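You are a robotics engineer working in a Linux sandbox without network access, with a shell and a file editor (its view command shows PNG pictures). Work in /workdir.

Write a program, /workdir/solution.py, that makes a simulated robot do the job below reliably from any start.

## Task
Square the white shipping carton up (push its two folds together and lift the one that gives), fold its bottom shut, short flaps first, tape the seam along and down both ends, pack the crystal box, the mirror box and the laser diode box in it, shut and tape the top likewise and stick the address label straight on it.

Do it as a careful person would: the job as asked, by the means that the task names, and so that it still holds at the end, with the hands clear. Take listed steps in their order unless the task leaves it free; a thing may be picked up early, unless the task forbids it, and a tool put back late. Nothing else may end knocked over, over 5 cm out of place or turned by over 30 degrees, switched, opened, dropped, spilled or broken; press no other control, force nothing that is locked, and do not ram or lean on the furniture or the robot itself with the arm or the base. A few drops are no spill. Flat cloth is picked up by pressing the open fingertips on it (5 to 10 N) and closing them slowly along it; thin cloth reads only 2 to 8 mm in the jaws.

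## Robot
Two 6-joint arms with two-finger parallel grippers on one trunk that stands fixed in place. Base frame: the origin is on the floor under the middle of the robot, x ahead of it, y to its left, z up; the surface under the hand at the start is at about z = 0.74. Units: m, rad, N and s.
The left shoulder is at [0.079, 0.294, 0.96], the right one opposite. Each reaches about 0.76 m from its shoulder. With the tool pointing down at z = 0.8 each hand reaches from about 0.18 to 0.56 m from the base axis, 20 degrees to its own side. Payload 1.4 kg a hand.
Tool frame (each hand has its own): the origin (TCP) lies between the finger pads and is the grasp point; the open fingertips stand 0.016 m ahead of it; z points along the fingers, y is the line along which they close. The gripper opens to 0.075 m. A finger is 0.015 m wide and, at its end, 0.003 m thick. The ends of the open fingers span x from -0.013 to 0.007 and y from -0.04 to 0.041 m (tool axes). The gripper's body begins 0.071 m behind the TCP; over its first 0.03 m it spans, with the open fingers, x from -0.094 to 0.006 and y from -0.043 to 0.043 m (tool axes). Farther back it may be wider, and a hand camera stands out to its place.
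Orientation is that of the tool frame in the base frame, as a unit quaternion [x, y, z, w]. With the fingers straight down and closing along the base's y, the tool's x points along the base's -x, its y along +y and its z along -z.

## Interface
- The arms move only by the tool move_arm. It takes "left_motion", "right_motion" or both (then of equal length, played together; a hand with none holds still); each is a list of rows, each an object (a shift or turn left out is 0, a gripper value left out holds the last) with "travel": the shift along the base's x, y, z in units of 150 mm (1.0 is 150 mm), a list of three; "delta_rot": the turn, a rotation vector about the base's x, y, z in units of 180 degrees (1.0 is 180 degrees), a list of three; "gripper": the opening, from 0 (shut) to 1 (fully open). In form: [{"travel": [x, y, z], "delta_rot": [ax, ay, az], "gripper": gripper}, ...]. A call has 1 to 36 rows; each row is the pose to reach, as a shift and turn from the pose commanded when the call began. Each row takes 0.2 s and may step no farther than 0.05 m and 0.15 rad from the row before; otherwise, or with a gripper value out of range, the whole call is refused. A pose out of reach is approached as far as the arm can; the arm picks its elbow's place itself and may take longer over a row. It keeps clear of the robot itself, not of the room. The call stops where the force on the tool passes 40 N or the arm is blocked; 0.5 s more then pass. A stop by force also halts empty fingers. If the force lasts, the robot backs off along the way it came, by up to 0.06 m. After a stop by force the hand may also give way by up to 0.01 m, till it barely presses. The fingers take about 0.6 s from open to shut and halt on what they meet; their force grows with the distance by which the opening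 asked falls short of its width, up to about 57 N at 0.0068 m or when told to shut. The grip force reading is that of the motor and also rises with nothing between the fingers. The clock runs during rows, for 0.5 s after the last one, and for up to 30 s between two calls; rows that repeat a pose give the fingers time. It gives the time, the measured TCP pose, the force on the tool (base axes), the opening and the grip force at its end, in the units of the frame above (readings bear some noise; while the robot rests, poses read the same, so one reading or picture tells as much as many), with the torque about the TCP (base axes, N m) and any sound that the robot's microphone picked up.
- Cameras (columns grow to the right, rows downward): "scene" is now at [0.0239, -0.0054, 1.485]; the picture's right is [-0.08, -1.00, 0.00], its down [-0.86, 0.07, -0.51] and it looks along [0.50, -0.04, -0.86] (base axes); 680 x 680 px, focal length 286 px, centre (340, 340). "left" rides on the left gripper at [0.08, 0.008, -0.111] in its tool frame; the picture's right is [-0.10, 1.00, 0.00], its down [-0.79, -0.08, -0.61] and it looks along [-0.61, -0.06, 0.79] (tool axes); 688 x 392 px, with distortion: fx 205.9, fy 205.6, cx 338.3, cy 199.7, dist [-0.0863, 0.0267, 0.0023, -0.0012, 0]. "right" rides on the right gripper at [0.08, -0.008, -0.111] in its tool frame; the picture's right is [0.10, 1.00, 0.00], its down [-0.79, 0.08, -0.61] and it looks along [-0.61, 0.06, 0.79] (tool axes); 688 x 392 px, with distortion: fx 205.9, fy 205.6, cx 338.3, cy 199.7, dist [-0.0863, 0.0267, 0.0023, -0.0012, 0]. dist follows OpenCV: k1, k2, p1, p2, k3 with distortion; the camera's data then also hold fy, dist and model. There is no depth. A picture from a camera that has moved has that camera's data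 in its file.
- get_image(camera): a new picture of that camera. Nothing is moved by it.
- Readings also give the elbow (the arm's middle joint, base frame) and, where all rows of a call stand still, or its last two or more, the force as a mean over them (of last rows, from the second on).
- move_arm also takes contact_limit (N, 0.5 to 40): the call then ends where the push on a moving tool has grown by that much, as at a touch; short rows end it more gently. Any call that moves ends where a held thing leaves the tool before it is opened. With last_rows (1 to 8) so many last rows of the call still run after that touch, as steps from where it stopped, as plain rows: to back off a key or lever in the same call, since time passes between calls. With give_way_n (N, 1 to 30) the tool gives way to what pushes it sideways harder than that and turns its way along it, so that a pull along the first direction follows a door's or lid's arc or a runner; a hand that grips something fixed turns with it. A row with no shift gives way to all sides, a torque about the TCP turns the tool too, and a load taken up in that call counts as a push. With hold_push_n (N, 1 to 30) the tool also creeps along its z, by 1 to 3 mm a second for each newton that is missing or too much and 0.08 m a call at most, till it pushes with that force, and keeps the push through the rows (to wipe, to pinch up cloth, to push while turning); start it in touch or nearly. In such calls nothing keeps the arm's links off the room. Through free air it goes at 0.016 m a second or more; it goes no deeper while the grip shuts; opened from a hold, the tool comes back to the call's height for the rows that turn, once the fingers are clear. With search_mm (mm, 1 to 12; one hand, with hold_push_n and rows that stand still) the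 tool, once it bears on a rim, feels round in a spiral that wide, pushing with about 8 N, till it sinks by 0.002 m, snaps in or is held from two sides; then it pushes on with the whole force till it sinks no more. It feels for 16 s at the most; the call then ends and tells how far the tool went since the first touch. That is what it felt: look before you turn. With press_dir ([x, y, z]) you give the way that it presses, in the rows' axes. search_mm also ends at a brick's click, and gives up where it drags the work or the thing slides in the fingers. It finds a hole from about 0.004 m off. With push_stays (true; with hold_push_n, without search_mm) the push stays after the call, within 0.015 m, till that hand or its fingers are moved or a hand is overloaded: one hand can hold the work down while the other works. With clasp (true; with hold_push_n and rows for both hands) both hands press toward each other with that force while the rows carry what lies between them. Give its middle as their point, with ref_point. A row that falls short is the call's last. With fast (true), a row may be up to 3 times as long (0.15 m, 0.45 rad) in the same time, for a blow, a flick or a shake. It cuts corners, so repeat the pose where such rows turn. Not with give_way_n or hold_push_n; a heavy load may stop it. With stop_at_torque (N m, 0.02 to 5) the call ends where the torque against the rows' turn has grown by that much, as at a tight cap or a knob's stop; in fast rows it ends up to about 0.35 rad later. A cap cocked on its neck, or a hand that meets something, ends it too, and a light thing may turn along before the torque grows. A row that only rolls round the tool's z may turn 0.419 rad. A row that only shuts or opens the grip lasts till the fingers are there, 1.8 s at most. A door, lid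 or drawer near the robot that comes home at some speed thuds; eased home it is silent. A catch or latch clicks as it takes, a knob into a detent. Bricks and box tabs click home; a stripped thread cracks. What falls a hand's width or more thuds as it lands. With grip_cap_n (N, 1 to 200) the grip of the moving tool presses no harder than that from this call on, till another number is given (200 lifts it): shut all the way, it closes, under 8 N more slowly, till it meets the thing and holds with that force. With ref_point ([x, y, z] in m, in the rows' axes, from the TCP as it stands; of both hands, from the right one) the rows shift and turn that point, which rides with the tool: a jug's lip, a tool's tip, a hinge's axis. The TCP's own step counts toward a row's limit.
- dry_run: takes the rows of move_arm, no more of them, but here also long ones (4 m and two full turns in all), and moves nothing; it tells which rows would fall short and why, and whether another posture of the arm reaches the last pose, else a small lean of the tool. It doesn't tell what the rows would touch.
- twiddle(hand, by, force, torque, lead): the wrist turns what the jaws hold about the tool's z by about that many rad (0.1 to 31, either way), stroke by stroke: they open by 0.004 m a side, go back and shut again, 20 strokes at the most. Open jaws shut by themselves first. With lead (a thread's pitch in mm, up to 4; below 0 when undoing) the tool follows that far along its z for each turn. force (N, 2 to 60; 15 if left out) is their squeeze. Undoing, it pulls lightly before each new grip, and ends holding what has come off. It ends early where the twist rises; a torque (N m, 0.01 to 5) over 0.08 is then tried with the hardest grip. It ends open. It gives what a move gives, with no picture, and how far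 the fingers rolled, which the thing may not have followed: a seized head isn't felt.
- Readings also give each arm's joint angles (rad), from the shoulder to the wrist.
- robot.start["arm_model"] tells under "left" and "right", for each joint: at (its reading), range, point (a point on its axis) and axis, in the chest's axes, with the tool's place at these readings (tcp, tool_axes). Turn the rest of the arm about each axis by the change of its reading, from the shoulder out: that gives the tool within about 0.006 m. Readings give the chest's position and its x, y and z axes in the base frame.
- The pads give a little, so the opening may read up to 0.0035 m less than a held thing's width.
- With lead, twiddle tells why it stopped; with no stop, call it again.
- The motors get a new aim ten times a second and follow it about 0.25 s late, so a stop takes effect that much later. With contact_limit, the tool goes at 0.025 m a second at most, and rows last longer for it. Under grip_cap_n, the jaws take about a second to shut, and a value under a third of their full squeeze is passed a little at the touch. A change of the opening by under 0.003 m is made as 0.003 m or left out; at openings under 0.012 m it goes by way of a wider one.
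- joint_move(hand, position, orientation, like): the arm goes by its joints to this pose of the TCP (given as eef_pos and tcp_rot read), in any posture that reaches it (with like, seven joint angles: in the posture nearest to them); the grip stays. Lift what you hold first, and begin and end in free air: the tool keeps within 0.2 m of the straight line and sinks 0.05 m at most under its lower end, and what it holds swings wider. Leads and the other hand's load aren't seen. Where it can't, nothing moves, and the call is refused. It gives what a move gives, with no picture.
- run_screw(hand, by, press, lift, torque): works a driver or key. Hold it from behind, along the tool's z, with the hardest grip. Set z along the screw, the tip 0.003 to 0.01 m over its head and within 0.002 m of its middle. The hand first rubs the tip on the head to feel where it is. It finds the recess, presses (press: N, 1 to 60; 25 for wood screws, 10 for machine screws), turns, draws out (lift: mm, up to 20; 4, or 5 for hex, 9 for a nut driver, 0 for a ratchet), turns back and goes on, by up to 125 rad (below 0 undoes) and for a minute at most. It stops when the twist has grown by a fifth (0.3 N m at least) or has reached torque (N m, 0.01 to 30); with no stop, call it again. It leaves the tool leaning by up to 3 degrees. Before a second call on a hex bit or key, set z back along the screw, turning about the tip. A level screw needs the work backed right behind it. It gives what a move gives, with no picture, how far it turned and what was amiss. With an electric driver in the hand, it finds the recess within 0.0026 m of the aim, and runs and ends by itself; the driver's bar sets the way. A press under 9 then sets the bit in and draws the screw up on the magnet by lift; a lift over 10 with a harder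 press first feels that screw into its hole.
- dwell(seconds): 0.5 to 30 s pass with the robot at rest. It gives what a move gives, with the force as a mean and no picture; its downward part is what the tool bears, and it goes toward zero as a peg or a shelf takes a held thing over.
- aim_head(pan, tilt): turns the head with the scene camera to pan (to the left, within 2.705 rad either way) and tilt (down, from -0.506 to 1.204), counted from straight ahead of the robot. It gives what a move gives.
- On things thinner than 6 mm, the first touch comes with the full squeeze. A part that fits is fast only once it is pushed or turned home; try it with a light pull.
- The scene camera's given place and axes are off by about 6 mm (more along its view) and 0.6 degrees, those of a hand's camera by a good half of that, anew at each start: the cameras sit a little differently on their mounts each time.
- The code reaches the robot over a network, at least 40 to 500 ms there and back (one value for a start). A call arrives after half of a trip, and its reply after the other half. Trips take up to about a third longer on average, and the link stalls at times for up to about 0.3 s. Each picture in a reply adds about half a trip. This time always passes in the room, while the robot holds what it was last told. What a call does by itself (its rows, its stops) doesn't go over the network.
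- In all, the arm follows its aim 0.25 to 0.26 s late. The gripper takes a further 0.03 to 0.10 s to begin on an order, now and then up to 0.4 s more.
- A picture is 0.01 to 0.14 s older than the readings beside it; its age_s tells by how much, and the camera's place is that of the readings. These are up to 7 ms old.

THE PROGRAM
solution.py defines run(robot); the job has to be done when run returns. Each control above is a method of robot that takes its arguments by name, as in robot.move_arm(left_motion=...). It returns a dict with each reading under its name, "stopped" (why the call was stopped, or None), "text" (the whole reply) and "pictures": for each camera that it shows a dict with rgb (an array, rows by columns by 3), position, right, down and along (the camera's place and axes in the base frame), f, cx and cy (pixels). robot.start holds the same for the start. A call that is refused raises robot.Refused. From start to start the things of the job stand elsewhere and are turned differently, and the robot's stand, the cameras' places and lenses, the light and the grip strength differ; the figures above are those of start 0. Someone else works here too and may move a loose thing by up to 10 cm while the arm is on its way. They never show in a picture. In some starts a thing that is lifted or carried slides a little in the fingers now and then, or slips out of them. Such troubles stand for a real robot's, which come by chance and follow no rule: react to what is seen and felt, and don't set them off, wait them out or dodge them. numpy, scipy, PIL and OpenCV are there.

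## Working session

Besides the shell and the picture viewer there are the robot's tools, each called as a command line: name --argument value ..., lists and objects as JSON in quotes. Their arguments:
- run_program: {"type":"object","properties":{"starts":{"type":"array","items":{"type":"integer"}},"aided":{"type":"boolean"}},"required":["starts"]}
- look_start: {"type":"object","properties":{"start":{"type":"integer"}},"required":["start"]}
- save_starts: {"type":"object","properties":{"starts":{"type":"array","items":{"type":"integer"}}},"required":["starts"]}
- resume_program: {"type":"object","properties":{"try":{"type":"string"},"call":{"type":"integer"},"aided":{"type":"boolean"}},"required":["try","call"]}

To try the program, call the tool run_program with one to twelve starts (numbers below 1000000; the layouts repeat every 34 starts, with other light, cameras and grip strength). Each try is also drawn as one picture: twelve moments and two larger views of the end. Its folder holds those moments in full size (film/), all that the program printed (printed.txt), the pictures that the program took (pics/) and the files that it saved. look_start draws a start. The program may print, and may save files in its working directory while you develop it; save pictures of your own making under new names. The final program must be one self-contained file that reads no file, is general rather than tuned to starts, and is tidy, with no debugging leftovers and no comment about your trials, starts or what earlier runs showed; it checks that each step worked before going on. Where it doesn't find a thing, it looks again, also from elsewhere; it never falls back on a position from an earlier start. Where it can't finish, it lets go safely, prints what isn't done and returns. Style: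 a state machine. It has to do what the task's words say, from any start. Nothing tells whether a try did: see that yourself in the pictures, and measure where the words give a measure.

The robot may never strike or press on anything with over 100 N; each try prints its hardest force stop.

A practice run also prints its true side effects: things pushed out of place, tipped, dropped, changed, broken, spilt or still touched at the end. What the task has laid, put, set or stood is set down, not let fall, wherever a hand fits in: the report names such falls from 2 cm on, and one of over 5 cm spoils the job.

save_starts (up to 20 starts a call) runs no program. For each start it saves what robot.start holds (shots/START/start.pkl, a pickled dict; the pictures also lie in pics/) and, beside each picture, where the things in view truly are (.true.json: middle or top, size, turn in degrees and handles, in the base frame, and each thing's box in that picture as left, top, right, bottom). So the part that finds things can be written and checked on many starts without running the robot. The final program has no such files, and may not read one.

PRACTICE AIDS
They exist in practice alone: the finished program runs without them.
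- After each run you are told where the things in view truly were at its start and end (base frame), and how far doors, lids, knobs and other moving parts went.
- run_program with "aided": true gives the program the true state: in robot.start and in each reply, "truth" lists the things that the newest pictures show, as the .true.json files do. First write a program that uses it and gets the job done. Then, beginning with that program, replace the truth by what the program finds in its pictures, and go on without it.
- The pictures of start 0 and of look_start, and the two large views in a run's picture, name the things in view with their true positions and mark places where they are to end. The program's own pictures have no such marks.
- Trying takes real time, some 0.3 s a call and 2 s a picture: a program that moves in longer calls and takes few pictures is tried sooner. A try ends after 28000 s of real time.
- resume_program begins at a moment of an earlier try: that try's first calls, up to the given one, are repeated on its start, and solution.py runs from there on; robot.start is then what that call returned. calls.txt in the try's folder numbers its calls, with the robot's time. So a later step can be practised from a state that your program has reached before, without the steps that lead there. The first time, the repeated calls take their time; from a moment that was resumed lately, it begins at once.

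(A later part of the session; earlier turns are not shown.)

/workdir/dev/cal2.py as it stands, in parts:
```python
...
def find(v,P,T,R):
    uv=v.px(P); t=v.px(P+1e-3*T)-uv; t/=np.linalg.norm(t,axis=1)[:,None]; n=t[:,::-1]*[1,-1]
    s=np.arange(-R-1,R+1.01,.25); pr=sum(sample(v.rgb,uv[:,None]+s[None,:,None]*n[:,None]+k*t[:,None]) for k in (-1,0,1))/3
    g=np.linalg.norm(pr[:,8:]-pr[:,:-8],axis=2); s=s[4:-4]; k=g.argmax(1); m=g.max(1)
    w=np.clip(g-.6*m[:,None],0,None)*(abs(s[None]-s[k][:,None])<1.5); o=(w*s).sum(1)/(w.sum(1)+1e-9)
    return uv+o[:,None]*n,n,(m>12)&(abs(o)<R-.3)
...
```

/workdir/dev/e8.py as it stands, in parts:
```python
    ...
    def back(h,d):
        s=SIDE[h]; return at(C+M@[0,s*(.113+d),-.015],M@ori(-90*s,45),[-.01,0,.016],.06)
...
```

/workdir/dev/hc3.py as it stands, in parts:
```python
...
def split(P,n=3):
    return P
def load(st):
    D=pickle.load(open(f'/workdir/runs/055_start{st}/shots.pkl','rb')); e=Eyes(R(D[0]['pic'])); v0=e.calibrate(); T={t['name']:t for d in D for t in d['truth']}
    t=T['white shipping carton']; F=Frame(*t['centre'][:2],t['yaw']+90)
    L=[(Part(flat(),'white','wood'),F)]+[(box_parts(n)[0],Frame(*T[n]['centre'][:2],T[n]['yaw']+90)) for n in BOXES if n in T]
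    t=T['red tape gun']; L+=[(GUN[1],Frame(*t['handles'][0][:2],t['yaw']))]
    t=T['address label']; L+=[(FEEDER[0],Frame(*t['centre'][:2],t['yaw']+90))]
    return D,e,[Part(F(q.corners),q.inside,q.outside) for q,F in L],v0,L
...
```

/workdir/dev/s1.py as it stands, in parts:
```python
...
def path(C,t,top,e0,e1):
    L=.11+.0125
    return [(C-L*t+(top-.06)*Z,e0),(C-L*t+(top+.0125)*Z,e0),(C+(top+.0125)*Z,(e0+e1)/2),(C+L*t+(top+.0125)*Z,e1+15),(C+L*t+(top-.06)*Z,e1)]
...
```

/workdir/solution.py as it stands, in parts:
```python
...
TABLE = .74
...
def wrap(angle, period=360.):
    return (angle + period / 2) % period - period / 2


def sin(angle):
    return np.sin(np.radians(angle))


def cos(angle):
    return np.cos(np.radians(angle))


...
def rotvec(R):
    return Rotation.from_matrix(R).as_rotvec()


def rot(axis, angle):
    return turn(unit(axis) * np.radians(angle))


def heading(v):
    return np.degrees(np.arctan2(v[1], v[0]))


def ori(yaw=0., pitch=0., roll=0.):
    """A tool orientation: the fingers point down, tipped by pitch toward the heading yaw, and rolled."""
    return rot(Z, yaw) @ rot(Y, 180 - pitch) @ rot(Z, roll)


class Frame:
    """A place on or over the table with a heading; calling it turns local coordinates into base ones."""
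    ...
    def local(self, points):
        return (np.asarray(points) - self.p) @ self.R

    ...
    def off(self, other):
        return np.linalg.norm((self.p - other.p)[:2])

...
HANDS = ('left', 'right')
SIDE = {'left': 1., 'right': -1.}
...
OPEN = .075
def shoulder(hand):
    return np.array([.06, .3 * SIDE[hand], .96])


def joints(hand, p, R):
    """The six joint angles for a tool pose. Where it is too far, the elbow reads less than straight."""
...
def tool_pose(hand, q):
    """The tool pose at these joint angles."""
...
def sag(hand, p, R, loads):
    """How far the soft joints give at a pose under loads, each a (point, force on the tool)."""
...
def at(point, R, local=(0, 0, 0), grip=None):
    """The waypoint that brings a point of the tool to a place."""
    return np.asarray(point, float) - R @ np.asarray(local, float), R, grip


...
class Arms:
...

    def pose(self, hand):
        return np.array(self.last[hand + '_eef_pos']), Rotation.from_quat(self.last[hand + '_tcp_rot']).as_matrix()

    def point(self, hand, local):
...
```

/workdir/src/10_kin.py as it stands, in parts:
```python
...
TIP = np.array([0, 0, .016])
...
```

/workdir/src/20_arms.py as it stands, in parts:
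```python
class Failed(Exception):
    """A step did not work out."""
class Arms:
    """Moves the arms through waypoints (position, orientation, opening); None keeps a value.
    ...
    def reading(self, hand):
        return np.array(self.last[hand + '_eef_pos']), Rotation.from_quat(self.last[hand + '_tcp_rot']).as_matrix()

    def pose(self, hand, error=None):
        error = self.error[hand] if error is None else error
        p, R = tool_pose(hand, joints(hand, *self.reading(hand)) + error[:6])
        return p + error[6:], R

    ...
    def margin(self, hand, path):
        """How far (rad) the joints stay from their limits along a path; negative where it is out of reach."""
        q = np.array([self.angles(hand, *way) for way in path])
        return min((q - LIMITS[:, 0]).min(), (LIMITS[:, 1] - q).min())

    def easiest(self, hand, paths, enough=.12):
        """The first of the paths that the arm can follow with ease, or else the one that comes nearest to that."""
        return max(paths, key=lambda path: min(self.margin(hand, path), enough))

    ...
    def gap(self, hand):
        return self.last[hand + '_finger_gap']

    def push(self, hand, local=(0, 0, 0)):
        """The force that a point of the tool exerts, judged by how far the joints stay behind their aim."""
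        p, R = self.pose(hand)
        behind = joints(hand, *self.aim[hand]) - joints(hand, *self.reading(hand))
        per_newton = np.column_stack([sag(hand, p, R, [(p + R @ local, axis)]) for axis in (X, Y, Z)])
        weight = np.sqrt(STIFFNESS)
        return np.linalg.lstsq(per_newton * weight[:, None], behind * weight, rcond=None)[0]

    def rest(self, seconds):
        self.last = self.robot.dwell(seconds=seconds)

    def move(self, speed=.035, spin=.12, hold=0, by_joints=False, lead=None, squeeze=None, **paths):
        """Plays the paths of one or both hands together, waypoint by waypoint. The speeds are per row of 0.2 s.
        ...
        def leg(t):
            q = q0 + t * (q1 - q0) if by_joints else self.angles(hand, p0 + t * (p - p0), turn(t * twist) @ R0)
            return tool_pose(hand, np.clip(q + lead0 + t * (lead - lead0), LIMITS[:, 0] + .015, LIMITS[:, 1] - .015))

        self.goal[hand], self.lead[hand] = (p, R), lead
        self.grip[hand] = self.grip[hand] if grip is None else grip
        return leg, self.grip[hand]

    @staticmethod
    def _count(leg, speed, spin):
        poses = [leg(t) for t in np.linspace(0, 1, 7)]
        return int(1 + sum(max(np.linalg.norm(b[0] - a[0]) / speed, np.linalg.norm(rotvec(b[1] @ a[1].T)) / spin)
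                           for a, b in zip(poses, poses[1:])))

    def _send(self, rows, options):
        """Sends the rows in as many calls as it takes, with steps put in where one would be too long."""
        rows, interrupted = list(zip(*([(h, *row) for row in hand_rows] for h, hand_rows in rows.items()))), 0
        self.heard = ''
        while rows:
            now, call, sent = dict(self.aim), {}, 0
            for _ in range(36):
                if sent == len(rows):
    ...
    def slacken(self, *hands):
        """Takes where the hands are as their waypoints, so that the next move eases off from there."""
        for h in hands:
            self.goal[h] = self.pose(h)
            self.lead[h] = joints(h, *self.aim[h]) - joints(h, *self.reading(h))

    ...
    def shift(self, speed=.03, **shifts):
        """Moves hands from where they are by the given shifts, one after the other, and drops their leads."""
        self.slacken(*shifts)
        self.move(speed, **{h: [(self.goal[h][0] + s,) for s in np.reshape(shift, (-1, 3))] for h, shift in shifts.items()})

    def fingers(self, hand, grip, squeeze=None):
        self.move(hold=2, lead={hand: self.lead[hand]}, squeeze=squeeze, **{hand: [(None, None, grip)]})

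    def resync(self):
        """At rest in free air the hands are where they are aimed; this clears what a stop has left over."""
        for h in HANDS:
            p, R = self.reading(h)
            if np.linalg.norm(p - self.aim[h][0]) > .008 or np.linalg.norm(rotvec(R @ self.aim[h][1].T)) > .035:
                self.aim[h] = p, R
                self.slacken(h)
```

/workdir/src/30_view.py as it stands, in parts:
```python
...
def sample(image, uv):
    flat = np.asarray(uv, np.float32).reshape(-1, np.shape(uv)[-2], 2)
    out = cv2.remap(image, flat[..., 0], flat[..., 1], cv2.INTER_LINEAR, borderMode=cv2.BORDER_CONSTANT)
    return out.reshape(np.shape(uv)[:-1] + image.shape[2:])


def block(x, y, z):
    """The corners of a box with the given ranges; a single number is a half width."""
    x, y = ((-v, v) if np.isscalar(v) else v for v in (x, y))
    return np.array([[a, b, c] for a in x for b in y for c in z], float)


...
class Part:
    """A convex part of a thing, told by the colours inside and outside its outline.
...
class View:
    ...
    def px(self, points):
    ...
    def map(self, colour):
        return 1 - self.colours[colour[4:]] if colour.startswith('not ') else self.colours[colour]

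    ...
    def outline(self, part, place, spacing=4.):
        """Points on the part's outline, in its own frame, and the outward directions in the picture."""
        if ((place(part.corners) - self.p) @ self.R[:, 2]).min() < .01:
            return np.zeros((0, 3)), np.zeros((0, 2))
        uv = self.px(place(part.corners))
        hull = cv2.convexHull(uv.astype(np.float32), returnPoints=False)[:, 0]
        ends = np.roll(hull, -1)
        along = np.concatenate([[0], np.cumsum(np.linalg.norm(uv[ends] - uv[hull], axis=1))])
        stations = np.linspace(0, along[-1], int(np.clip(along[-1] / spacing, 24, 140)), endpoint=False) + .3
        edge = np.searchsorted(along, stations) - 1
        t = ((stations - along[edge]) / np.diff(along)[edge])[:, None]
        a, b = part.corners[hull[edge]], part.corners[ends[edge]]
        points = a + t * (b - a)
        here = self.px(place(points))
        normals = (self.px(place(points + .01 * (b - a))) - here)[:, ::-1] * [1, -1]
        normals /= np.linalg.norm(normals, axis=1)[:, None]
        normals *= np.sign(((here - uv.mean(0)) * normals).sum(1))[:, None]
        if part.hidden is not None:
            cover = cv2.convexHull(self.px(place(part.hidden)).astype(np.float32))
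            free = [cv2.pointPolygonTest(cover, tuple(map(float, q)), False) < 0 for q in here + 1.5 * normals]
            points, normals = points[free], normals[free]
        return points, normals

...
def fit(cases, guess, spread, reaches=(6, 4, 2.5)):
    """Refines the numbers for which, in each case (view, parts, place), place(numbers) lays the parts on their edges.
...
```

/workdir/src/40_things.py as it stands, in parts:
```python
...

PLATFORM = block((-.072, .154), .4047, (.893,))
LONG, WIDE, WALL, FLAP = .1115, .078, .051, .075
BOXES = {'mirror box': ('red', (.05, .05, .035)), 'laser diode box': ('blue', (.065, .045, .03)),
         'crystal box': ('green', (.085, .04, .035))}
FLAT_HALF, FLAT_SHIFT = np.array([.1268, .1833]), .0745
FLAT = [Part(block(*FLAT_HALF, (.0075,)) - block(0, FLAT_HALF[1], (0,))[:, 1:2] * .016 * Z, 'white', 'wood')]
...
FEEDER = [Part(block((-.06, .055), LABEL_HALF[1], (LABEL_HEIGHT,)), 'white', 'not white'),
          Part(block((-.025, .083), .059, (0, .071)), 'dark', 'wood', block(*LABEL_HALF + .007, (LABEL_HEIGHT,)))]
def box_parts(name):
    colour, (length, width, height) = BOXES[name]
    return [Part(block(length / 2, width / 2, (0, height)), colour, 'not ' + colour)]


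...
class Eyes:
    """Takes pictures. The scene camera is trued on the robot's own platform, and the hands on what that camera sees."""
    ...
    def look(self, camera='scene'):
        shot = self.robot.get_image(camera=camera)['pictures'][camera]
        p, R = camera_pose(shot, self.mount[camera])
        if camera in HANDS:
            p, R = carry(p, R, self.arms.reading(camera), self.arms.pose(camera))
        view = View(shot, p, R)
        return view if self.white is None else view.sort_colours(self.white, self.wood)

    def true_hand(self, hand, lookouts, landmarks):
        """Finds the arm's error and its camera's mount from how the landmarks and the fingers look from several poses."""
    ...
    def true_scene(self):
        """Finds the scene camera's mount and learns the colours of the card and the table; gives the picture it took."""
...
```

View /workdir/pics/a.png

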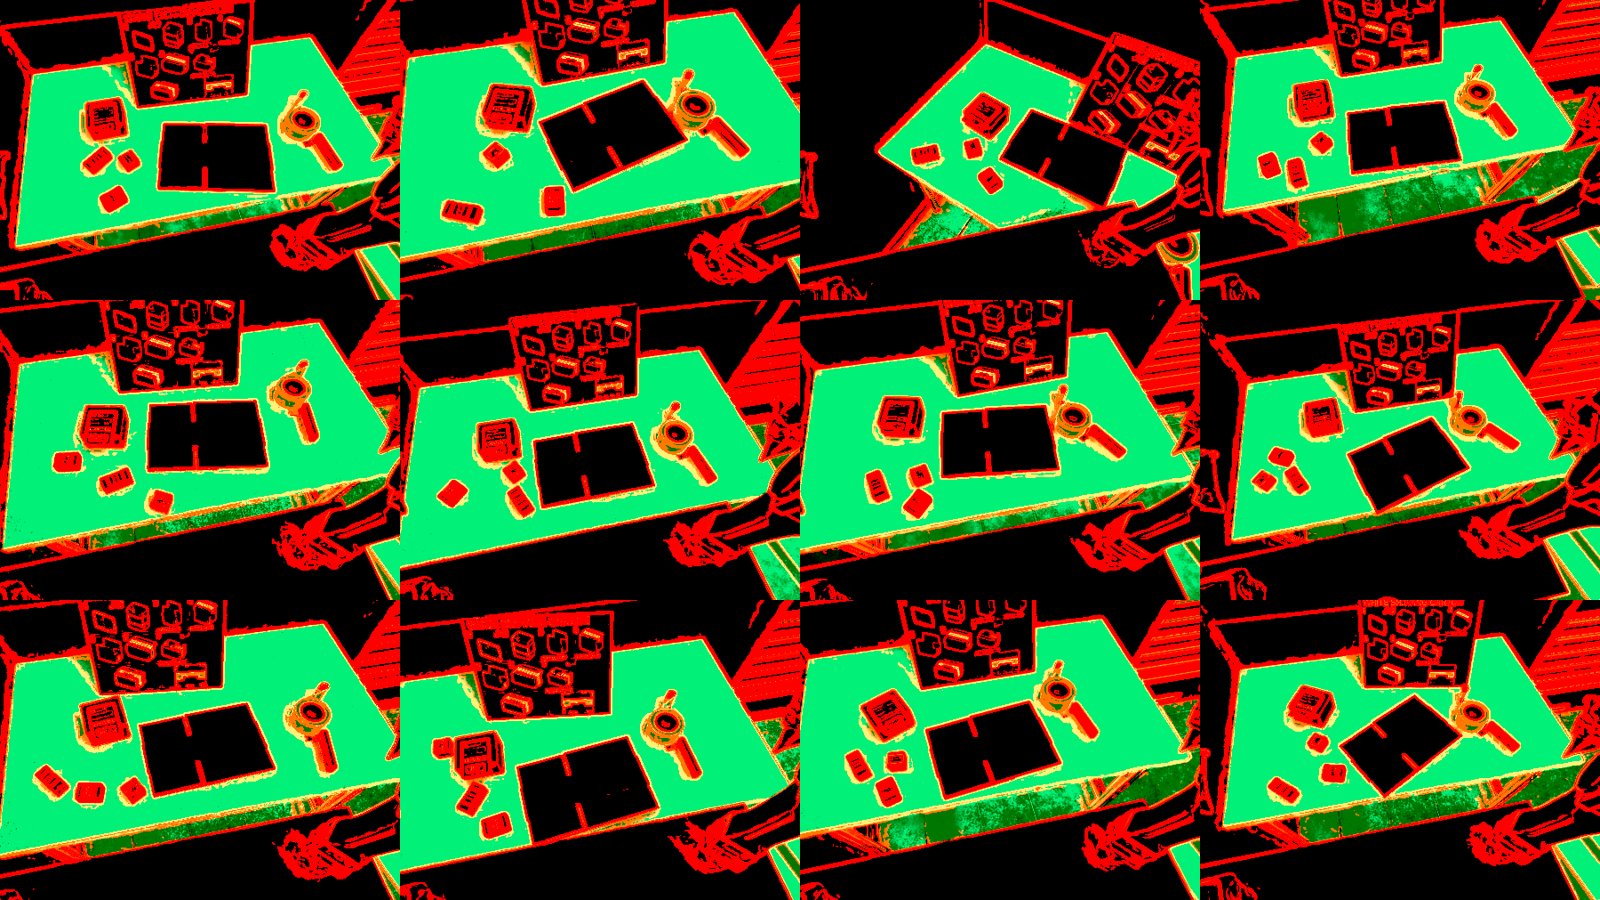

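```bash
cd /workdir; python3 - <<'P'
s=open('src/40_things.py').read()
s=s.replace("block((-.072, .154), .4047","block((-.0705, .1555), .4047")
s+='''

def refine(view, parts, frame, least=.35):
    """The frame of a thing that is expected at about this one, or None if it isn't there."""
    pose, share = fit([(view, parts, lambda v: Frame(*v))], frame.pose, [.015, .015, 8], (14, 8, 4, 2.5))
    return Frame(*pose) if share > least and Frame(*pose).off(frame) < .025 else None


def free_table(view, movable):
    """Gives a function that tells how far points are from the table's edges and from whatever stands on it.

    What lies within the movable sets of corners counts as bare table.
    """
    shades = np.log(cv2.GaussianBlur(view.rgb, (0, 0), 1.2) + 8)
    even = np.linalg.norm(cv2.morphologyEx(shades, cv2.MORPH_GRADIENT, np.ones((3, 3))), axis=2) < .15
    _, labels = cv2.connectedComponents((even & (view.colours['bare'] > .4)).astype(np.uint8), connectivity=4)
    grid = np.stack(np.meshgrid(np.arange(-.4, 1., .005), np.arange(-1., .8, .005), [TABLE], indexing='ij'), -1)[:, :, 0]
    pixels = np.clip(view.px(grid).round().astype(int), 0, np.array(labels.shape[::-1]) - 1)
    near = labels[pixels[130:220, 100:260, 1], pixels[130:220, 100:260, 0]]
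    bare = (labels == np.bincount(near[near > 0]).argmax()).astype(np.uint8)
    table = cv2.fillConvexPoly(np.zeros_like(bare), cv2.convexHull(cv2.findNonZero(bare)), 1)
    for corners in movable:
        hull = cv2.convexHull(view.px(corners).astype(np.int32))
        cv2.polylines(cv2.fillConvexPoly(bare, hull, 1), [hull], True, 1, 18)
    bare = cv2.morphologyEx(bare, cv2.MORPH_CLOSE, np.ones((5, 5))) & table
    distance = .005 * cv2.distanceTransform(bare[pixels[..., 1], pixels[..., 0]], cv2.DIST_L2, 5)
    return lambda points: sample(distance, ((np.reshape(points, (-1, 3)) - grid[0, 0]) / .005)[:, 1::-1])


def clearance(path, solids):
    """How far the open hand stays from solids, each a frame and its corners, at the waypoints of a path."""
    points = np.concatenate([p + HAND_SHAPE @ R.T for p, R, *_ in path])
    return min((np.maximum(corners.min(0) - frame.local(points), frame.local(points) - corners.max(0)).max(1).min()
                for frame, corners in solids), default=1.)
'''
s=s.replace('''GUN = [''','''HAND_SHAPE = np.array([[x, side * y, z] for side in (1, -1) for x, y, z in (
    (.007, .041, .016), (-.013, .041, .016), (.006, .05, -.02), (-.045, .04, -.02), (.006, .064, -.055),
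    (-.07, .042, -.045), (-.094, .043, -.071), (-.094, 0, -.071), (.095, .02, -.1))])
GUN_SHAPE = block((-.06, .25), (-.045, .085), (0, .058))
FEEDER_SHAPE = block((-.06, .085), .06, (0, .076))
GUN = [''')
open('src/40_things.py','w').write(s)
s=open('src/30_view.py').read()
s=s.replace('''        normals *= np.sign(((here - uv.mean(0)) * normals).sum(1))[:, None]
        if part.hidden is not None:
            cover = cv2.convexHull(self.px(place(part.hidden)).astype(np.float32))
            free = [cv2.pointPolygonTest(cover, tuple(map(float, q)), False) < 0 for q in here + 1.5 * normals]
            points, normals = points[free], normals[free]
        return points, normals''','''        normals *= np.sign(((here - uv.mean(0)) * normals).sum(1))[:, None]
        free = ((here > 0) & (here < self.rgb.shape[1::-1])).all(1)
        if part.hidden is not None:
            cover = cv2.convexHull(self.px(place(part.hidden)).astype(np.float32))
            free &= [cv2.pointPolygonTest(cover, tuple(map(float, q)), False) < 0 for q in here + 1.5 * normals]
        return points[free], normals[free]''')
open('src/30_view.py','w').write(s)
s=open('src/20_arms.py').read()
s=s.replace('''    def pose(self, hand, error=None):
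        error = self.error[hand] if error is None else error
        p, R = tool_pose(hand, joints(hand, *self.reading(hand)) + error[:6])
        return p + error[6:], R''','''    def pose(self, hand):
        p, R = tool_pose(hand, joints(hand, *self.reading(hand)) + self.error[hand][:6])
        return p + self.error[hand][6:], R''')
s=s.replace('''    def rest(self''','''    @staticmethod
    def lead_for(hand, way, force, local=TIP):
        """The lead with which a point of the tool exerts a force at a waypoint."""
        return sag(hand, way[0], way[1], [(way[0] + way[1] @ local, force)])

    def rest(self''')
open('src/20_arms.py','w').write(s)
P
cat > src/50_hands.py <<'P'


# ---------------------------------------------------------------- handling

HOME = {'left': (np.array([.24, .31, 1.]), ori(0, 5)), 'right': (np.array([.22, -.48, 1.]), ori(-45, 5))}
LOOKOUTS = {hand: [(np.array([x, s * y - .1, z]), ori(s * yaw, pitch, s * roll)) for x, y, z, yaw, pitch, roll in (
    (.33, .3, .89, -45, 10, 0), (.35, .19, .9, -88, 45, 0), (.4, .12, .89, -40, 35, 60), (.33, .06, .92, 0, 5, 0),
    (.4, .12, .89, -40, 35, -70))] for hand, s in SIDE.items()}
SEARCH_POSES = {hand: [(np.array([x, s * y, .98]), ori(s * yaw, 0)) for x, y, yaw in poses] for hand, s, poses in (
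    ('left', 1, ((.3, .25, 0), (.3, .15, -45))), ('right', -1, ((.3, .4, 0), (.2, .5, 70))))}


def raised(way, height, grip=None):
    return way[0] + height * Z, way[1], grip


def backed(way, distance, grip=None):
    return way[0] - distance * way[1][:, 2], way[1], grip


def leaning(hand, point, lean):
    """The turn that tips a hanging tool away from the hand's shoulder."""
    return rot(np.cross(point - shoulder(hand), Z), lean)


def moved(way, old, new):
    """The waypoint that stands to the new frame as this one does to the old."""
    return (new(old.local(way[0])), new.R @ old.R.T @ way[1], *way[2:])


class Handling:
    """What the states of the job have in common: looking for things, taking them up and setting them down."""

    def __init__(self, robot):
        self.robot, self.arms = robot, Arms(robot)
        self.eyes = Eyes(robot, self.arms)

    def home(self, *hands):
        hands = hands or HANDS
        self.arms.move(.045, .14, by_joints=True, hold=1, **{h: [HOME[h]] for h in hands})
        self.arms.resync(*hands)

    def search(self, what, find, hand):
        """Looks for a thing with the scene camera, and then with the hand out of its way and with the hand's own."""
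        found = find(self.eyes.look())
        for way in SEARCH_POSES[hand]:
            if found is None:
                self.arms.move(by_joints=True, hold=1, **{hand: [way]})
                found = find(self.eyes.look()) or find(self.eyes.look(hand))
                self.home(hand)
        if found is None:
            raise Failed(f'the {what} is not to be seen')
        return found

    def choose(self, hand, paths, solids):
        """The first of the paths that is easy to reach and clear of the solids, or else the nearest to that."""
        return max(paths, key=lambda path: min(self.arms.margin(hand, path) / .1, clearance(path, solids) / .008, 1.))

    def take(self, hand, what, parts, frame, grasp, width, squeeze, hover=.085):
        """Grips a thing from above, after a last look at it from there. Gives its frame and the grasp."""
        arms = self.arms
        arms.move(by_joints=True, **{hand: [raised(grasp, hover + .05, OPEN)]})
        arms.move(hold=1, **{hand: [raised(grasp, hover)]})
        seen = refine(self.eyes.look(hand), parts, frame)
        if seen is None:
            raise Failed(f'the {what} is no longer where it was')
        grasp = moved(grasp, frame, seen)
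        arms.move(.014, hold=1, **{hand: [raised(grasp, .04, min(width + .03, OPEN)), grasp]})
        arms.fingers(hand, 0., squeeze)
        self.check_hold(hand, what, width)
        return seen, grasp

    def check_hold(self, hand, what, width):
        if abs(self.arms.gap(hand) - width + .002) > .007:
            raise Failed(f'the {what} is not in the fingers')

    def let_go(self, hand, width, rise=.1):
        arms = self.arms
        arms.fingers(hand, min(width + .022, OPEN), 200)
        arms.shift(.025, **{hand: [.04 * Z, rise * Z]})
P
cat > src/60_job.py <<'P'


# ---------------------------------------------------------------- the job

BOX_SQUEEZE = 13.
HANDLE_WIDTH, HANDLE_GRASP = .022, np.array([.006, 0, .025])


class Job(Handling):
    """The states of the job. Each looks, acts, checks its work and names the state that comes next."""

    def __init__(self, robot):
        super().__init__(robot)
        self.spot = Frame(.4, -.075, 0)
        self.carton = self.gun = self.gun_home = self.label = None
        self.boxes, self.end, self.strips = {}, 'bottom', 0

    # ------------------------------------------------------------ getting ready

    def survey(self):
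        self.robot.aim_head(pan=-.2, tilt=1.1)
        self.home()
        self.eyes.true_scene()
        flat = self.search('flat carton', find_flat, 'right')
        self.gun = self.gun_home = self.search('tape gun', find_gun, 'right')
        self.label = self.search('address label', find_label, 'left')
        self.boxes = {name: self.find_box(name) for name in BOXES}
        things = [(FLAT[0], flat), (GUN[1], self.gun), (FEEDER[0], self.label)]
        things += [(box_parts(name)[0], box) for name, box in self.boxes.items()]
        for hand in HANDS:
            self.eyes.true_hand(hand, LOOKOUTS[hand], [Part(f(part.corners), part.inside, part.outside) for part, f in things])
            self.home(hand)
        if self.search('flat carton', find_flat, 'right').off(flat) > .004:
            raise Failed('the carton was moved while the hands were trued on it')
        return self.make_room

    def find_box(self, name):
        return self.search(name, lambda view: find_box(view, name, self.gun), 'left')

    def take_box(self, name, pitch):
        """Grips a box across its width, with the left hand tipped along it by about pitch."""
        length, width, height = BOXES[name][1]
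        box = self.boxes[name] = self.find_box(name)
        grasps = [(box(0, 0, height - .013), leaning('left', box.p, lean) @ ori(box.yaw + angle, pitch))
                  for lean in (0, 6, 12, 18, 24) for angle in range(0, 360, 90 if length == width else 180)]
        solids = [(self.label, FEEDER_SHAPE)] + [(f, box_parts(n)[0].corners) for n, f in self.boxes.items() if n != name]
        grasp = self.choose('left', [[g, raised(g, .06)] for g in grasps], solids)[0]
        return self.take('left', name, box_parts(name), box, grasp, width, BOX_SQUEEZE)

    def make_room(self):
        """Sets aside, one by one, the boxes that stand where the carton will be worked on."""
        name = next((n for n, box in self.boxes.items() if self.spot.local(box.p)[1] < .19), None)
        if name is None:
            return self.turn_gun
        free = free_table(self.eyes.look(), [self.boxes[name](box_parts(name)[0].corners)])
        places = self.spot(np.array([[x, y, 0] for x in np.arange(-.2, .13, .01) for y in np.arange(.215, .45, .01)]))
        reach = np.linalg.norm((places - shoulder('left'))[:, :2], axis=1)
        score = np.minimum(free(places), .075) - .05 * abs(reach - .33) - np.maximum(abs(reach - .33) - .1, 0)
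        place, width = places[score.argmax()], BOXES[name][1][1]
        if free(place)[0] < .04:
            raise Failed(f'there is no free place for the {name}')
        box, grasp = self.take_box(name, 8)
        target = Frame(*place[:2], box.yaw + heading(place - shoulder('left')) - heading(grasp[1][:, 1]) + 90)
        down, lift = moved(grasp, box, target), .055 if clearance(
            [(box.p + t * (place - box.p) + .07 * Z, grasp[1]) for t in np.linspace(0, 1, 6)], [(self.label, FEEDER_SHAPE)]) > .03 else .095
        self.arms.move(.025, left=[raised(grasp, lift)])
        self.arms.move(.025, by_joints=True, left=[raised(down, lift)])
        self.arms.move(.012, hold=1, left=[raised(down, -.002)])
        self.let_go('left', width)
        self.home('left')
        self.boxes[name] = self.find_box(name)
        return self.make_room

    def take_gun(self, backward):
        """Grips the gun's handle with the hand camera toward its tail, or toward its head for taping."""
        gun = self.gun = self.search('tape gun', find_gun, 'right')
        grasps = [(gun(HANDLE_GRASP), ori(gun.yaw + 180 * backward, pitch)) for pitch in ((0,) if backward else (15, 8, 0, 24))]
        grasp = self.arms.easiest('right', [[g, raised(g, .08)] for g in grasps])[0]
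        self.gun, grasp = self.take('right', 'tape gun', GUN, gun, grasp, HANDLE_WIDTH, 200)
        return grasp

    def lay_gun(self, grasp, target):
        """Carries the gun, just gripped where it lay, to a place on the table."""
        arms, down = self.arms, moved(grasp, self.gun, target)
        weight = lambda way, frame: {'right': sag('right', *way[:2], [(frame(.12, .01, .03), 4 * Z)])}
        arms.move(.015, lead=weight(grasp, self.gun), right=[raised(grasp, .045)])
        arms.move(.02, .09, by_joints=True, lead=weight(down, target), right=[raised(down, .045)])
        self.check_hold('right', 'tape gun', HANDLE_WIDTH)
        arms.move(.008, hold=1, right=[down])
        self.let_go('right', HANDLE_WIDTH)
        self.home('right')
        self.gun = self.search('tape gun', find_gun, 'right')

    def turn_gun(self):
        """Lays the gun clear of the carton, turned so that the hand can take it the way it is held for taping."""
        free = free_table(self.eyes.look(), [self.gun(GUN_SHAPE), self.search('flat carton', find_flat, 'right')(FLAT[0].corners)])
        places = [Frame(*self.spot(x, y)[:2], self.spot.yaw + angle) for angle in (-110, -120, -100, -130)
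                  for y in (-.39, -.38, -.4, -.37, -.36, -.35) for x in (0, .02, -.02, .04, .06, -.04)]
        target = max(places, key=lambda f: min(free(f(.13, .029))[0] / .065, free(f.p)[0] / .03, 1.))
        self.lay_gun(self.take_gun(False), target)
        if self.gun.off(target) > .04 or abs(wrap(self.gun.yaw - target.yaw)) > 15:
            raise Failed('the tape gun does not lie where it was put')
        return self.slide_flat

    def slide_flat(self):
        """Slides the flat carton under two fingertips to the spot, square to it."""
        arms, flat = self.arms, self.search('flat carton', find_flat, 'right')
        target = Frame(*self.spot(.015, -FLAT_SHIFT + .005)[:2], self.spot.yaw)
        angle = wrap(target.yaw - flat.yaw)
        if flat.off(target) < .018 and abs(angle) < 6:
            return self.square_up
        angle = 0 if abs(angle) > 35 and flat.off(target) > .04 else np.clip(angle, -55, 55)
        paths = {}
        for hand, s in SIDE.items():
            tips = [flat.p + t * (target.p - flat.p) + rot(Z, self.spot.yaw + (t - .5) * angle) @ [0, s * .095, .006]
                    for t in np.linspace(0, 1, 5)]
            paths[hand] = arms.easiest(hand, [[at(tip, ori(-35 * s, pitch), 0.) for tip in tips] for pitch in (15, 25, 35, 45)])
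        arms.move(by_joints=True, **{h: [raised(path[0], .12, 0.)] for h, path in paths.items()})
        arms.move(.025, **{h: [raised(path[0], .015)] for h, path in paths.items()})
        press = {h: arms.lead_for(h, path[2], -5 * Z) for h, path in paths.items()}
        arms.move(.008, lead=press, **{h: path[:1] for h, path in paths.items()})
        arms.move(.008, lead=press, hold=1, **paths)
        arms.shift(.02, left=[.02 * Z, .12 * Z], right=[.02 * Z, .12 * Z])
        self.home()
        return self.slide_flat

    # ------------------------------------------------------------ setting the carton up

    def square_up(self):
        """Pushes the folds together, lifts the right one, and bends the tube past square, since it springs back."""
        arms = self.arms
        flat = self.search('flat carton', find_flat, 'right')
        tube = Frame(*flat(0, FLAT_SHIFT)[:2], flat.yaw)

        def stop(y, z, tilt):
            return at(tube(0, LONG + y, z), tube.R @ rot(X, -tilt) @ ori(), 0.)

        def arc(angle, inward, lower):
            return at(tube(0, -LONG - .15 * cos(angle) + inward, .15 * sin(angle) - lower), ori(tube.yaw - 90), OPEN, [.007, 0, .016])

        arms.move(by_joints=True, left=[stop(.025, .1, 35)], right=[arc(0, -.02, -.14)])
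        arms.move(.018, hold=1, left=[stop(.022, -.003, 35)], right=[arc(0, -.018, .003)])
        arms.move(.005, left=[stop(-.003, -.003, 35)], right=[arc(0, .012, .003)])
        arms.move(.007, hold=2, right=[arc(a, .015, .002 + a * .0002) for a in (5, 10, 20, 35, 50, 70, 90)])
        arms.move(.012, left=[stop(.001, .005, 58)], right=[arc(90, .005, .03)])
        arms.move(.012, hold=5, right=[arc(a, .005, .03) for a in range(100, 141, 10)])
        arms.move(.015, right=[arc(a, .005, .03) for a in range(130, 59, -10)])
        arms.move(left=[stop(.04, .03, 50), stop(.08, .16, 35)], right=[arc(60, -.04, -.03)])
        self.home()
        return self.stand_up

    def stand_up(self):
        return None

    # ------------------------------------------------------------ the machine

    def recover(self):
        """Lets go and withdraws, so that a state can begin anew."""
        for hand in HANDS:
            self.arms.slacken(hand)
            self.arms.fingers(hand, min(self.arms.gap(hand) + .02, OPEN), 200)
            self.arms.shift(**{hand: [.08 * Z]})
            self.home(hand)

    def run(self):
        state, entries, failures = self.survey, {}, {}
        while state:
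            key = state.__name__, self.end
            entries[key] = entries.get(key, 0) + 1
            try:
                if entries[key] > 8:
                    return print(f'Not done: {key[0]} does not get there.')
                state = state()
            except (Failed, self.robot.Refused) as trouble:
                print(f'{key[0]}: {trouble}')
                failures[key] = failures.get(key, 0) + 1
                self.recover()
                if failures[key] > 2:
                    return print(f'Not done: {key[0]} and all that follows it.')
        print('Done.')


def run(robot):
    Job(robot).run()
P
python3 - <<'P'
s=open('/workdir/src/20_arms.py').read()
s=s.replace('''    def resync(self):''','''    def resync(self, *hands):''').replace('''        for h in HANDS:
            p, R = self.reading(h)''','''        for h in hands:
            p, R = self.reading(h)''')
open('/workdir/src/20_arms.py','w').write(s)
P
cat > dev/harness.py <<'P'


# ======== development harness (not in the final program)
import pickle as _pk, base64 as _b64, traceback as _tb, sys as _sys
_LOG = open('log.txt', 'w'); _MEM = []; _T = {}; _J = [None]; _N = [0]
def log(*a): print(*a, file=_LOG, flush=True)
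def _trs():
    T = {k.replace('white shipping ', ''): v for k, v in _T.items()}; o = ''
    if 'carton' in T: t = T['carton']; o += f"C{t['centre']} y{t['yaw']:.0f} t{t['tilt']}"
    A = {k.split()[1][:2] + k.split()[2][0]: t['now'] for k, t in T.items() if 'now' in t}
    if 'baw' in A: o += f" w{180 - A['baw']:.0f}"
    for k in sorted(A, key=lambda k: k[::-1]):
        if k[2] != 'w' and abs(A[k]) > 2.5: o += f' {k}={A[k]:.0f}'
    return o
def _ff(f): return 'None' if f is None else f'({f.p[0]:.3f},{f.p[1]:.3f},{f.yaw:.1f})'
class _Rob:
    def __init__(s, r): s.r = r; s.start = r.start; s.Refused = r.Refused; s.t = r.start['time_s']
    def __getattr__(s, k):
        f = getattr(s.r, k)
        def g(**kw):
            o = f(**kw); _N[0] += 1; s.t = o.get('time_s', s.t)
            if o.get('truth'): _T.update({t['name']: t for t in o['truth']})
            if k == 'get_image' and KEEP: _PICS.append(dict(t=s.t, cam=kw['camera'], pic=o['pictures'][kw['camera']], truth=dict(_T), who=_who(), read={k: v for k, v in _J[0].arms.last.items() if k.startswith(('left_', 'right_'))}))
            return o
        return g
_PICS = []
def _who():
    f = _sys._getframe(2); L = []
    while f:
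        if isinstance(f.f_locals.get('self'), Handling) and f.f_code.co_name not in ('run', 'w'): L.append(f'{f.f_code.co_name}:{f.f_lineno}')
        f = f.f_back
    return '<'.join(L[:2])
_mv = Arms.move
def _move(s, *a, **k):
    try: _mv(s, *a, **k)
    finally:
        o = f'  {_N[0]} [{s.robot.t:.0f}] {_who()}'
        for h in HANDS:
            if h in k:
                p, R = s.pose(h); g = s.goal[h]
                o += f" {h[0]} e{np.round((p - g[0]) * 1e3).astype(int).tolist()} a{np.degrees(np.linalg.norm(rotvec(R @ g[1].T))):.0f} F{np.round(s.push(h)).astype(int).tolist()} g{s.gap(h) * 1e3:.0f} m{np.degrees(s.margin(h, [g])):.0f}"
        log(o.replace(', ', ','), s.heard, s.last['stopped'] or '', '|', _trs())
Arms.move = _move
def _spy(name):
    f = globals()[name]
    def w(*a, **k):
        o = f(*a, **k); log('  ?', name, *[x for x in a if isinstance(x, (str, int, float))], _ff(o) if o is None or isinstance(o, Frame) else o); return o
    globals()[name] = w
for _n in [n for n in list(globals()) if n.startswith('find_') or n == 'refine']: _spy(_n)
def _wrap_state(name):
    f = getattr(Job, name)
    def w(self):
        if STOP and name == STOP[0] and self.end == STOP[1] and self.strips >= STOP[2] and len(_MEM) > 0: return None
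        _MEM.append(dict(call=_N[0], state=name, job={k: (('F', *v.pose) if isinstance(v, Frame) else {n: ('F', *b.pose) for n, b in v.items()} if k == 'boxes' else v) for k, v in vars(self).items() if k not in ('robot', 'arms', 'eyes')},
                         arms={k: v for k, v in vars(self.arms).items() if k not in ('robot', 'last')}, eyes={k: v for k, v in vars(self.eyes).items() if k not in ('robot', 'arms')}))
        _MEM[-1] = _pk.loads(_pk.dumps(_MEM[-1])); _pk.dump(_MEM, open('memo.pkl', 'wb'))
        log(f'== {name} {self.end} call {_N[0]} t {self.robot.t:.0f} |', _trs())
        try: return f(self)
        except Exception as e: log('!!', name, repr(e)); raise
    w.__name__ = name; setattr(Job, name, w)
for _n in STATES: _wrap_state(_n)
def run(robot):
    j = _J[0] = Job(_Rob(robot))
    if RESUME:
        m = _pk.loads(_b64.b64decode(RESUME)); _N[0] = m['call']; un = lambda v: Frame(*v[1:]) if isinstance(v, tuple) and v[:1] == ('F',) else {n: un(b) for n, b in v.items()} if isinstance(v, dict) else v
        vars(j).update({k: un(v) for k, v in m['job'].items()}); vars(j.arms).update(m['arms']); vars(j.eyes).update(m['eyes']); j.survey = getattr(j, m['state'])
    try: j.run()
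    except Exception: log(_tb.format_exc()); print(_tb.format_exc()[-600:])
    log('END', _trs(), {h: np.round(np.r_[np.degrees(e[:6]), e[6:] * 1e3], 1).tolist() for h, e in j.arms.error.items()})
    if KEEP: _pk.dump(_PICS, open('pics.pkl', 'wb'))
P
cat > dev/build.py <<'P'
"""build.py [final] [stop=state,end,strips] [keep] [resume=RUN:state[:nth]]"""
import sys,glob,re,pickle,base64,py_compile
src=''.join(open(f).read() for f in sorted(glob.glob('/workdir/src/*.py'))); A=dict((a.split('=')+[''])[:2] for a in sys.argv[1:])
if 'final' not in A:
    states=sorted(set(re.findall(r'(?:return|else|state =) self\.(\w+)(?![\w(\[.])',src))&set(re.findall(r'def (\w+)\(self\):',src))|{'survey'}); res=None
    stop=(A['stop'].split(',')+['bottom',0][len(A['stop'].split(','))-1:]) if 'stop' in A else None
    if stop: stop[2]=int(stop[2])
    if 'resume' in A:
        r=A['resume'].split(':'); d=glob.glob(f'/workdir/runs/{r[0]}')[0]; M=[m for m in pickle.load(open(d+'/memo.pkl','rb')) if m['state']==r[1]]; m=M[int(r[2]) if len(r)>2 else 0]
        res=base64.b64encode(pickle.dumps(m)).decode(); print('resume',r[0],'call',m['call'])
    src+=f'\nSTATES={states}\nSTOP={stop}\nKEEP={"keep" in A}\nRESUME={res!r}\n'+open('/workdir/dev/harness.py').read()
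open('/workdir/solution.py','w').write(src); py_compile.compile('/workdir/solution.py',doraise=True)
P
python3 dev/build.py keep; grep STATES= solution.py; python3 -m pyflakes solution.py 2>&1 | head
```

```text
STATES=['make_room', 'slide_flat', 'square_up', 'stand_up', 'survey', 'turn_gun']
python3.13: No module named pyflakes
```

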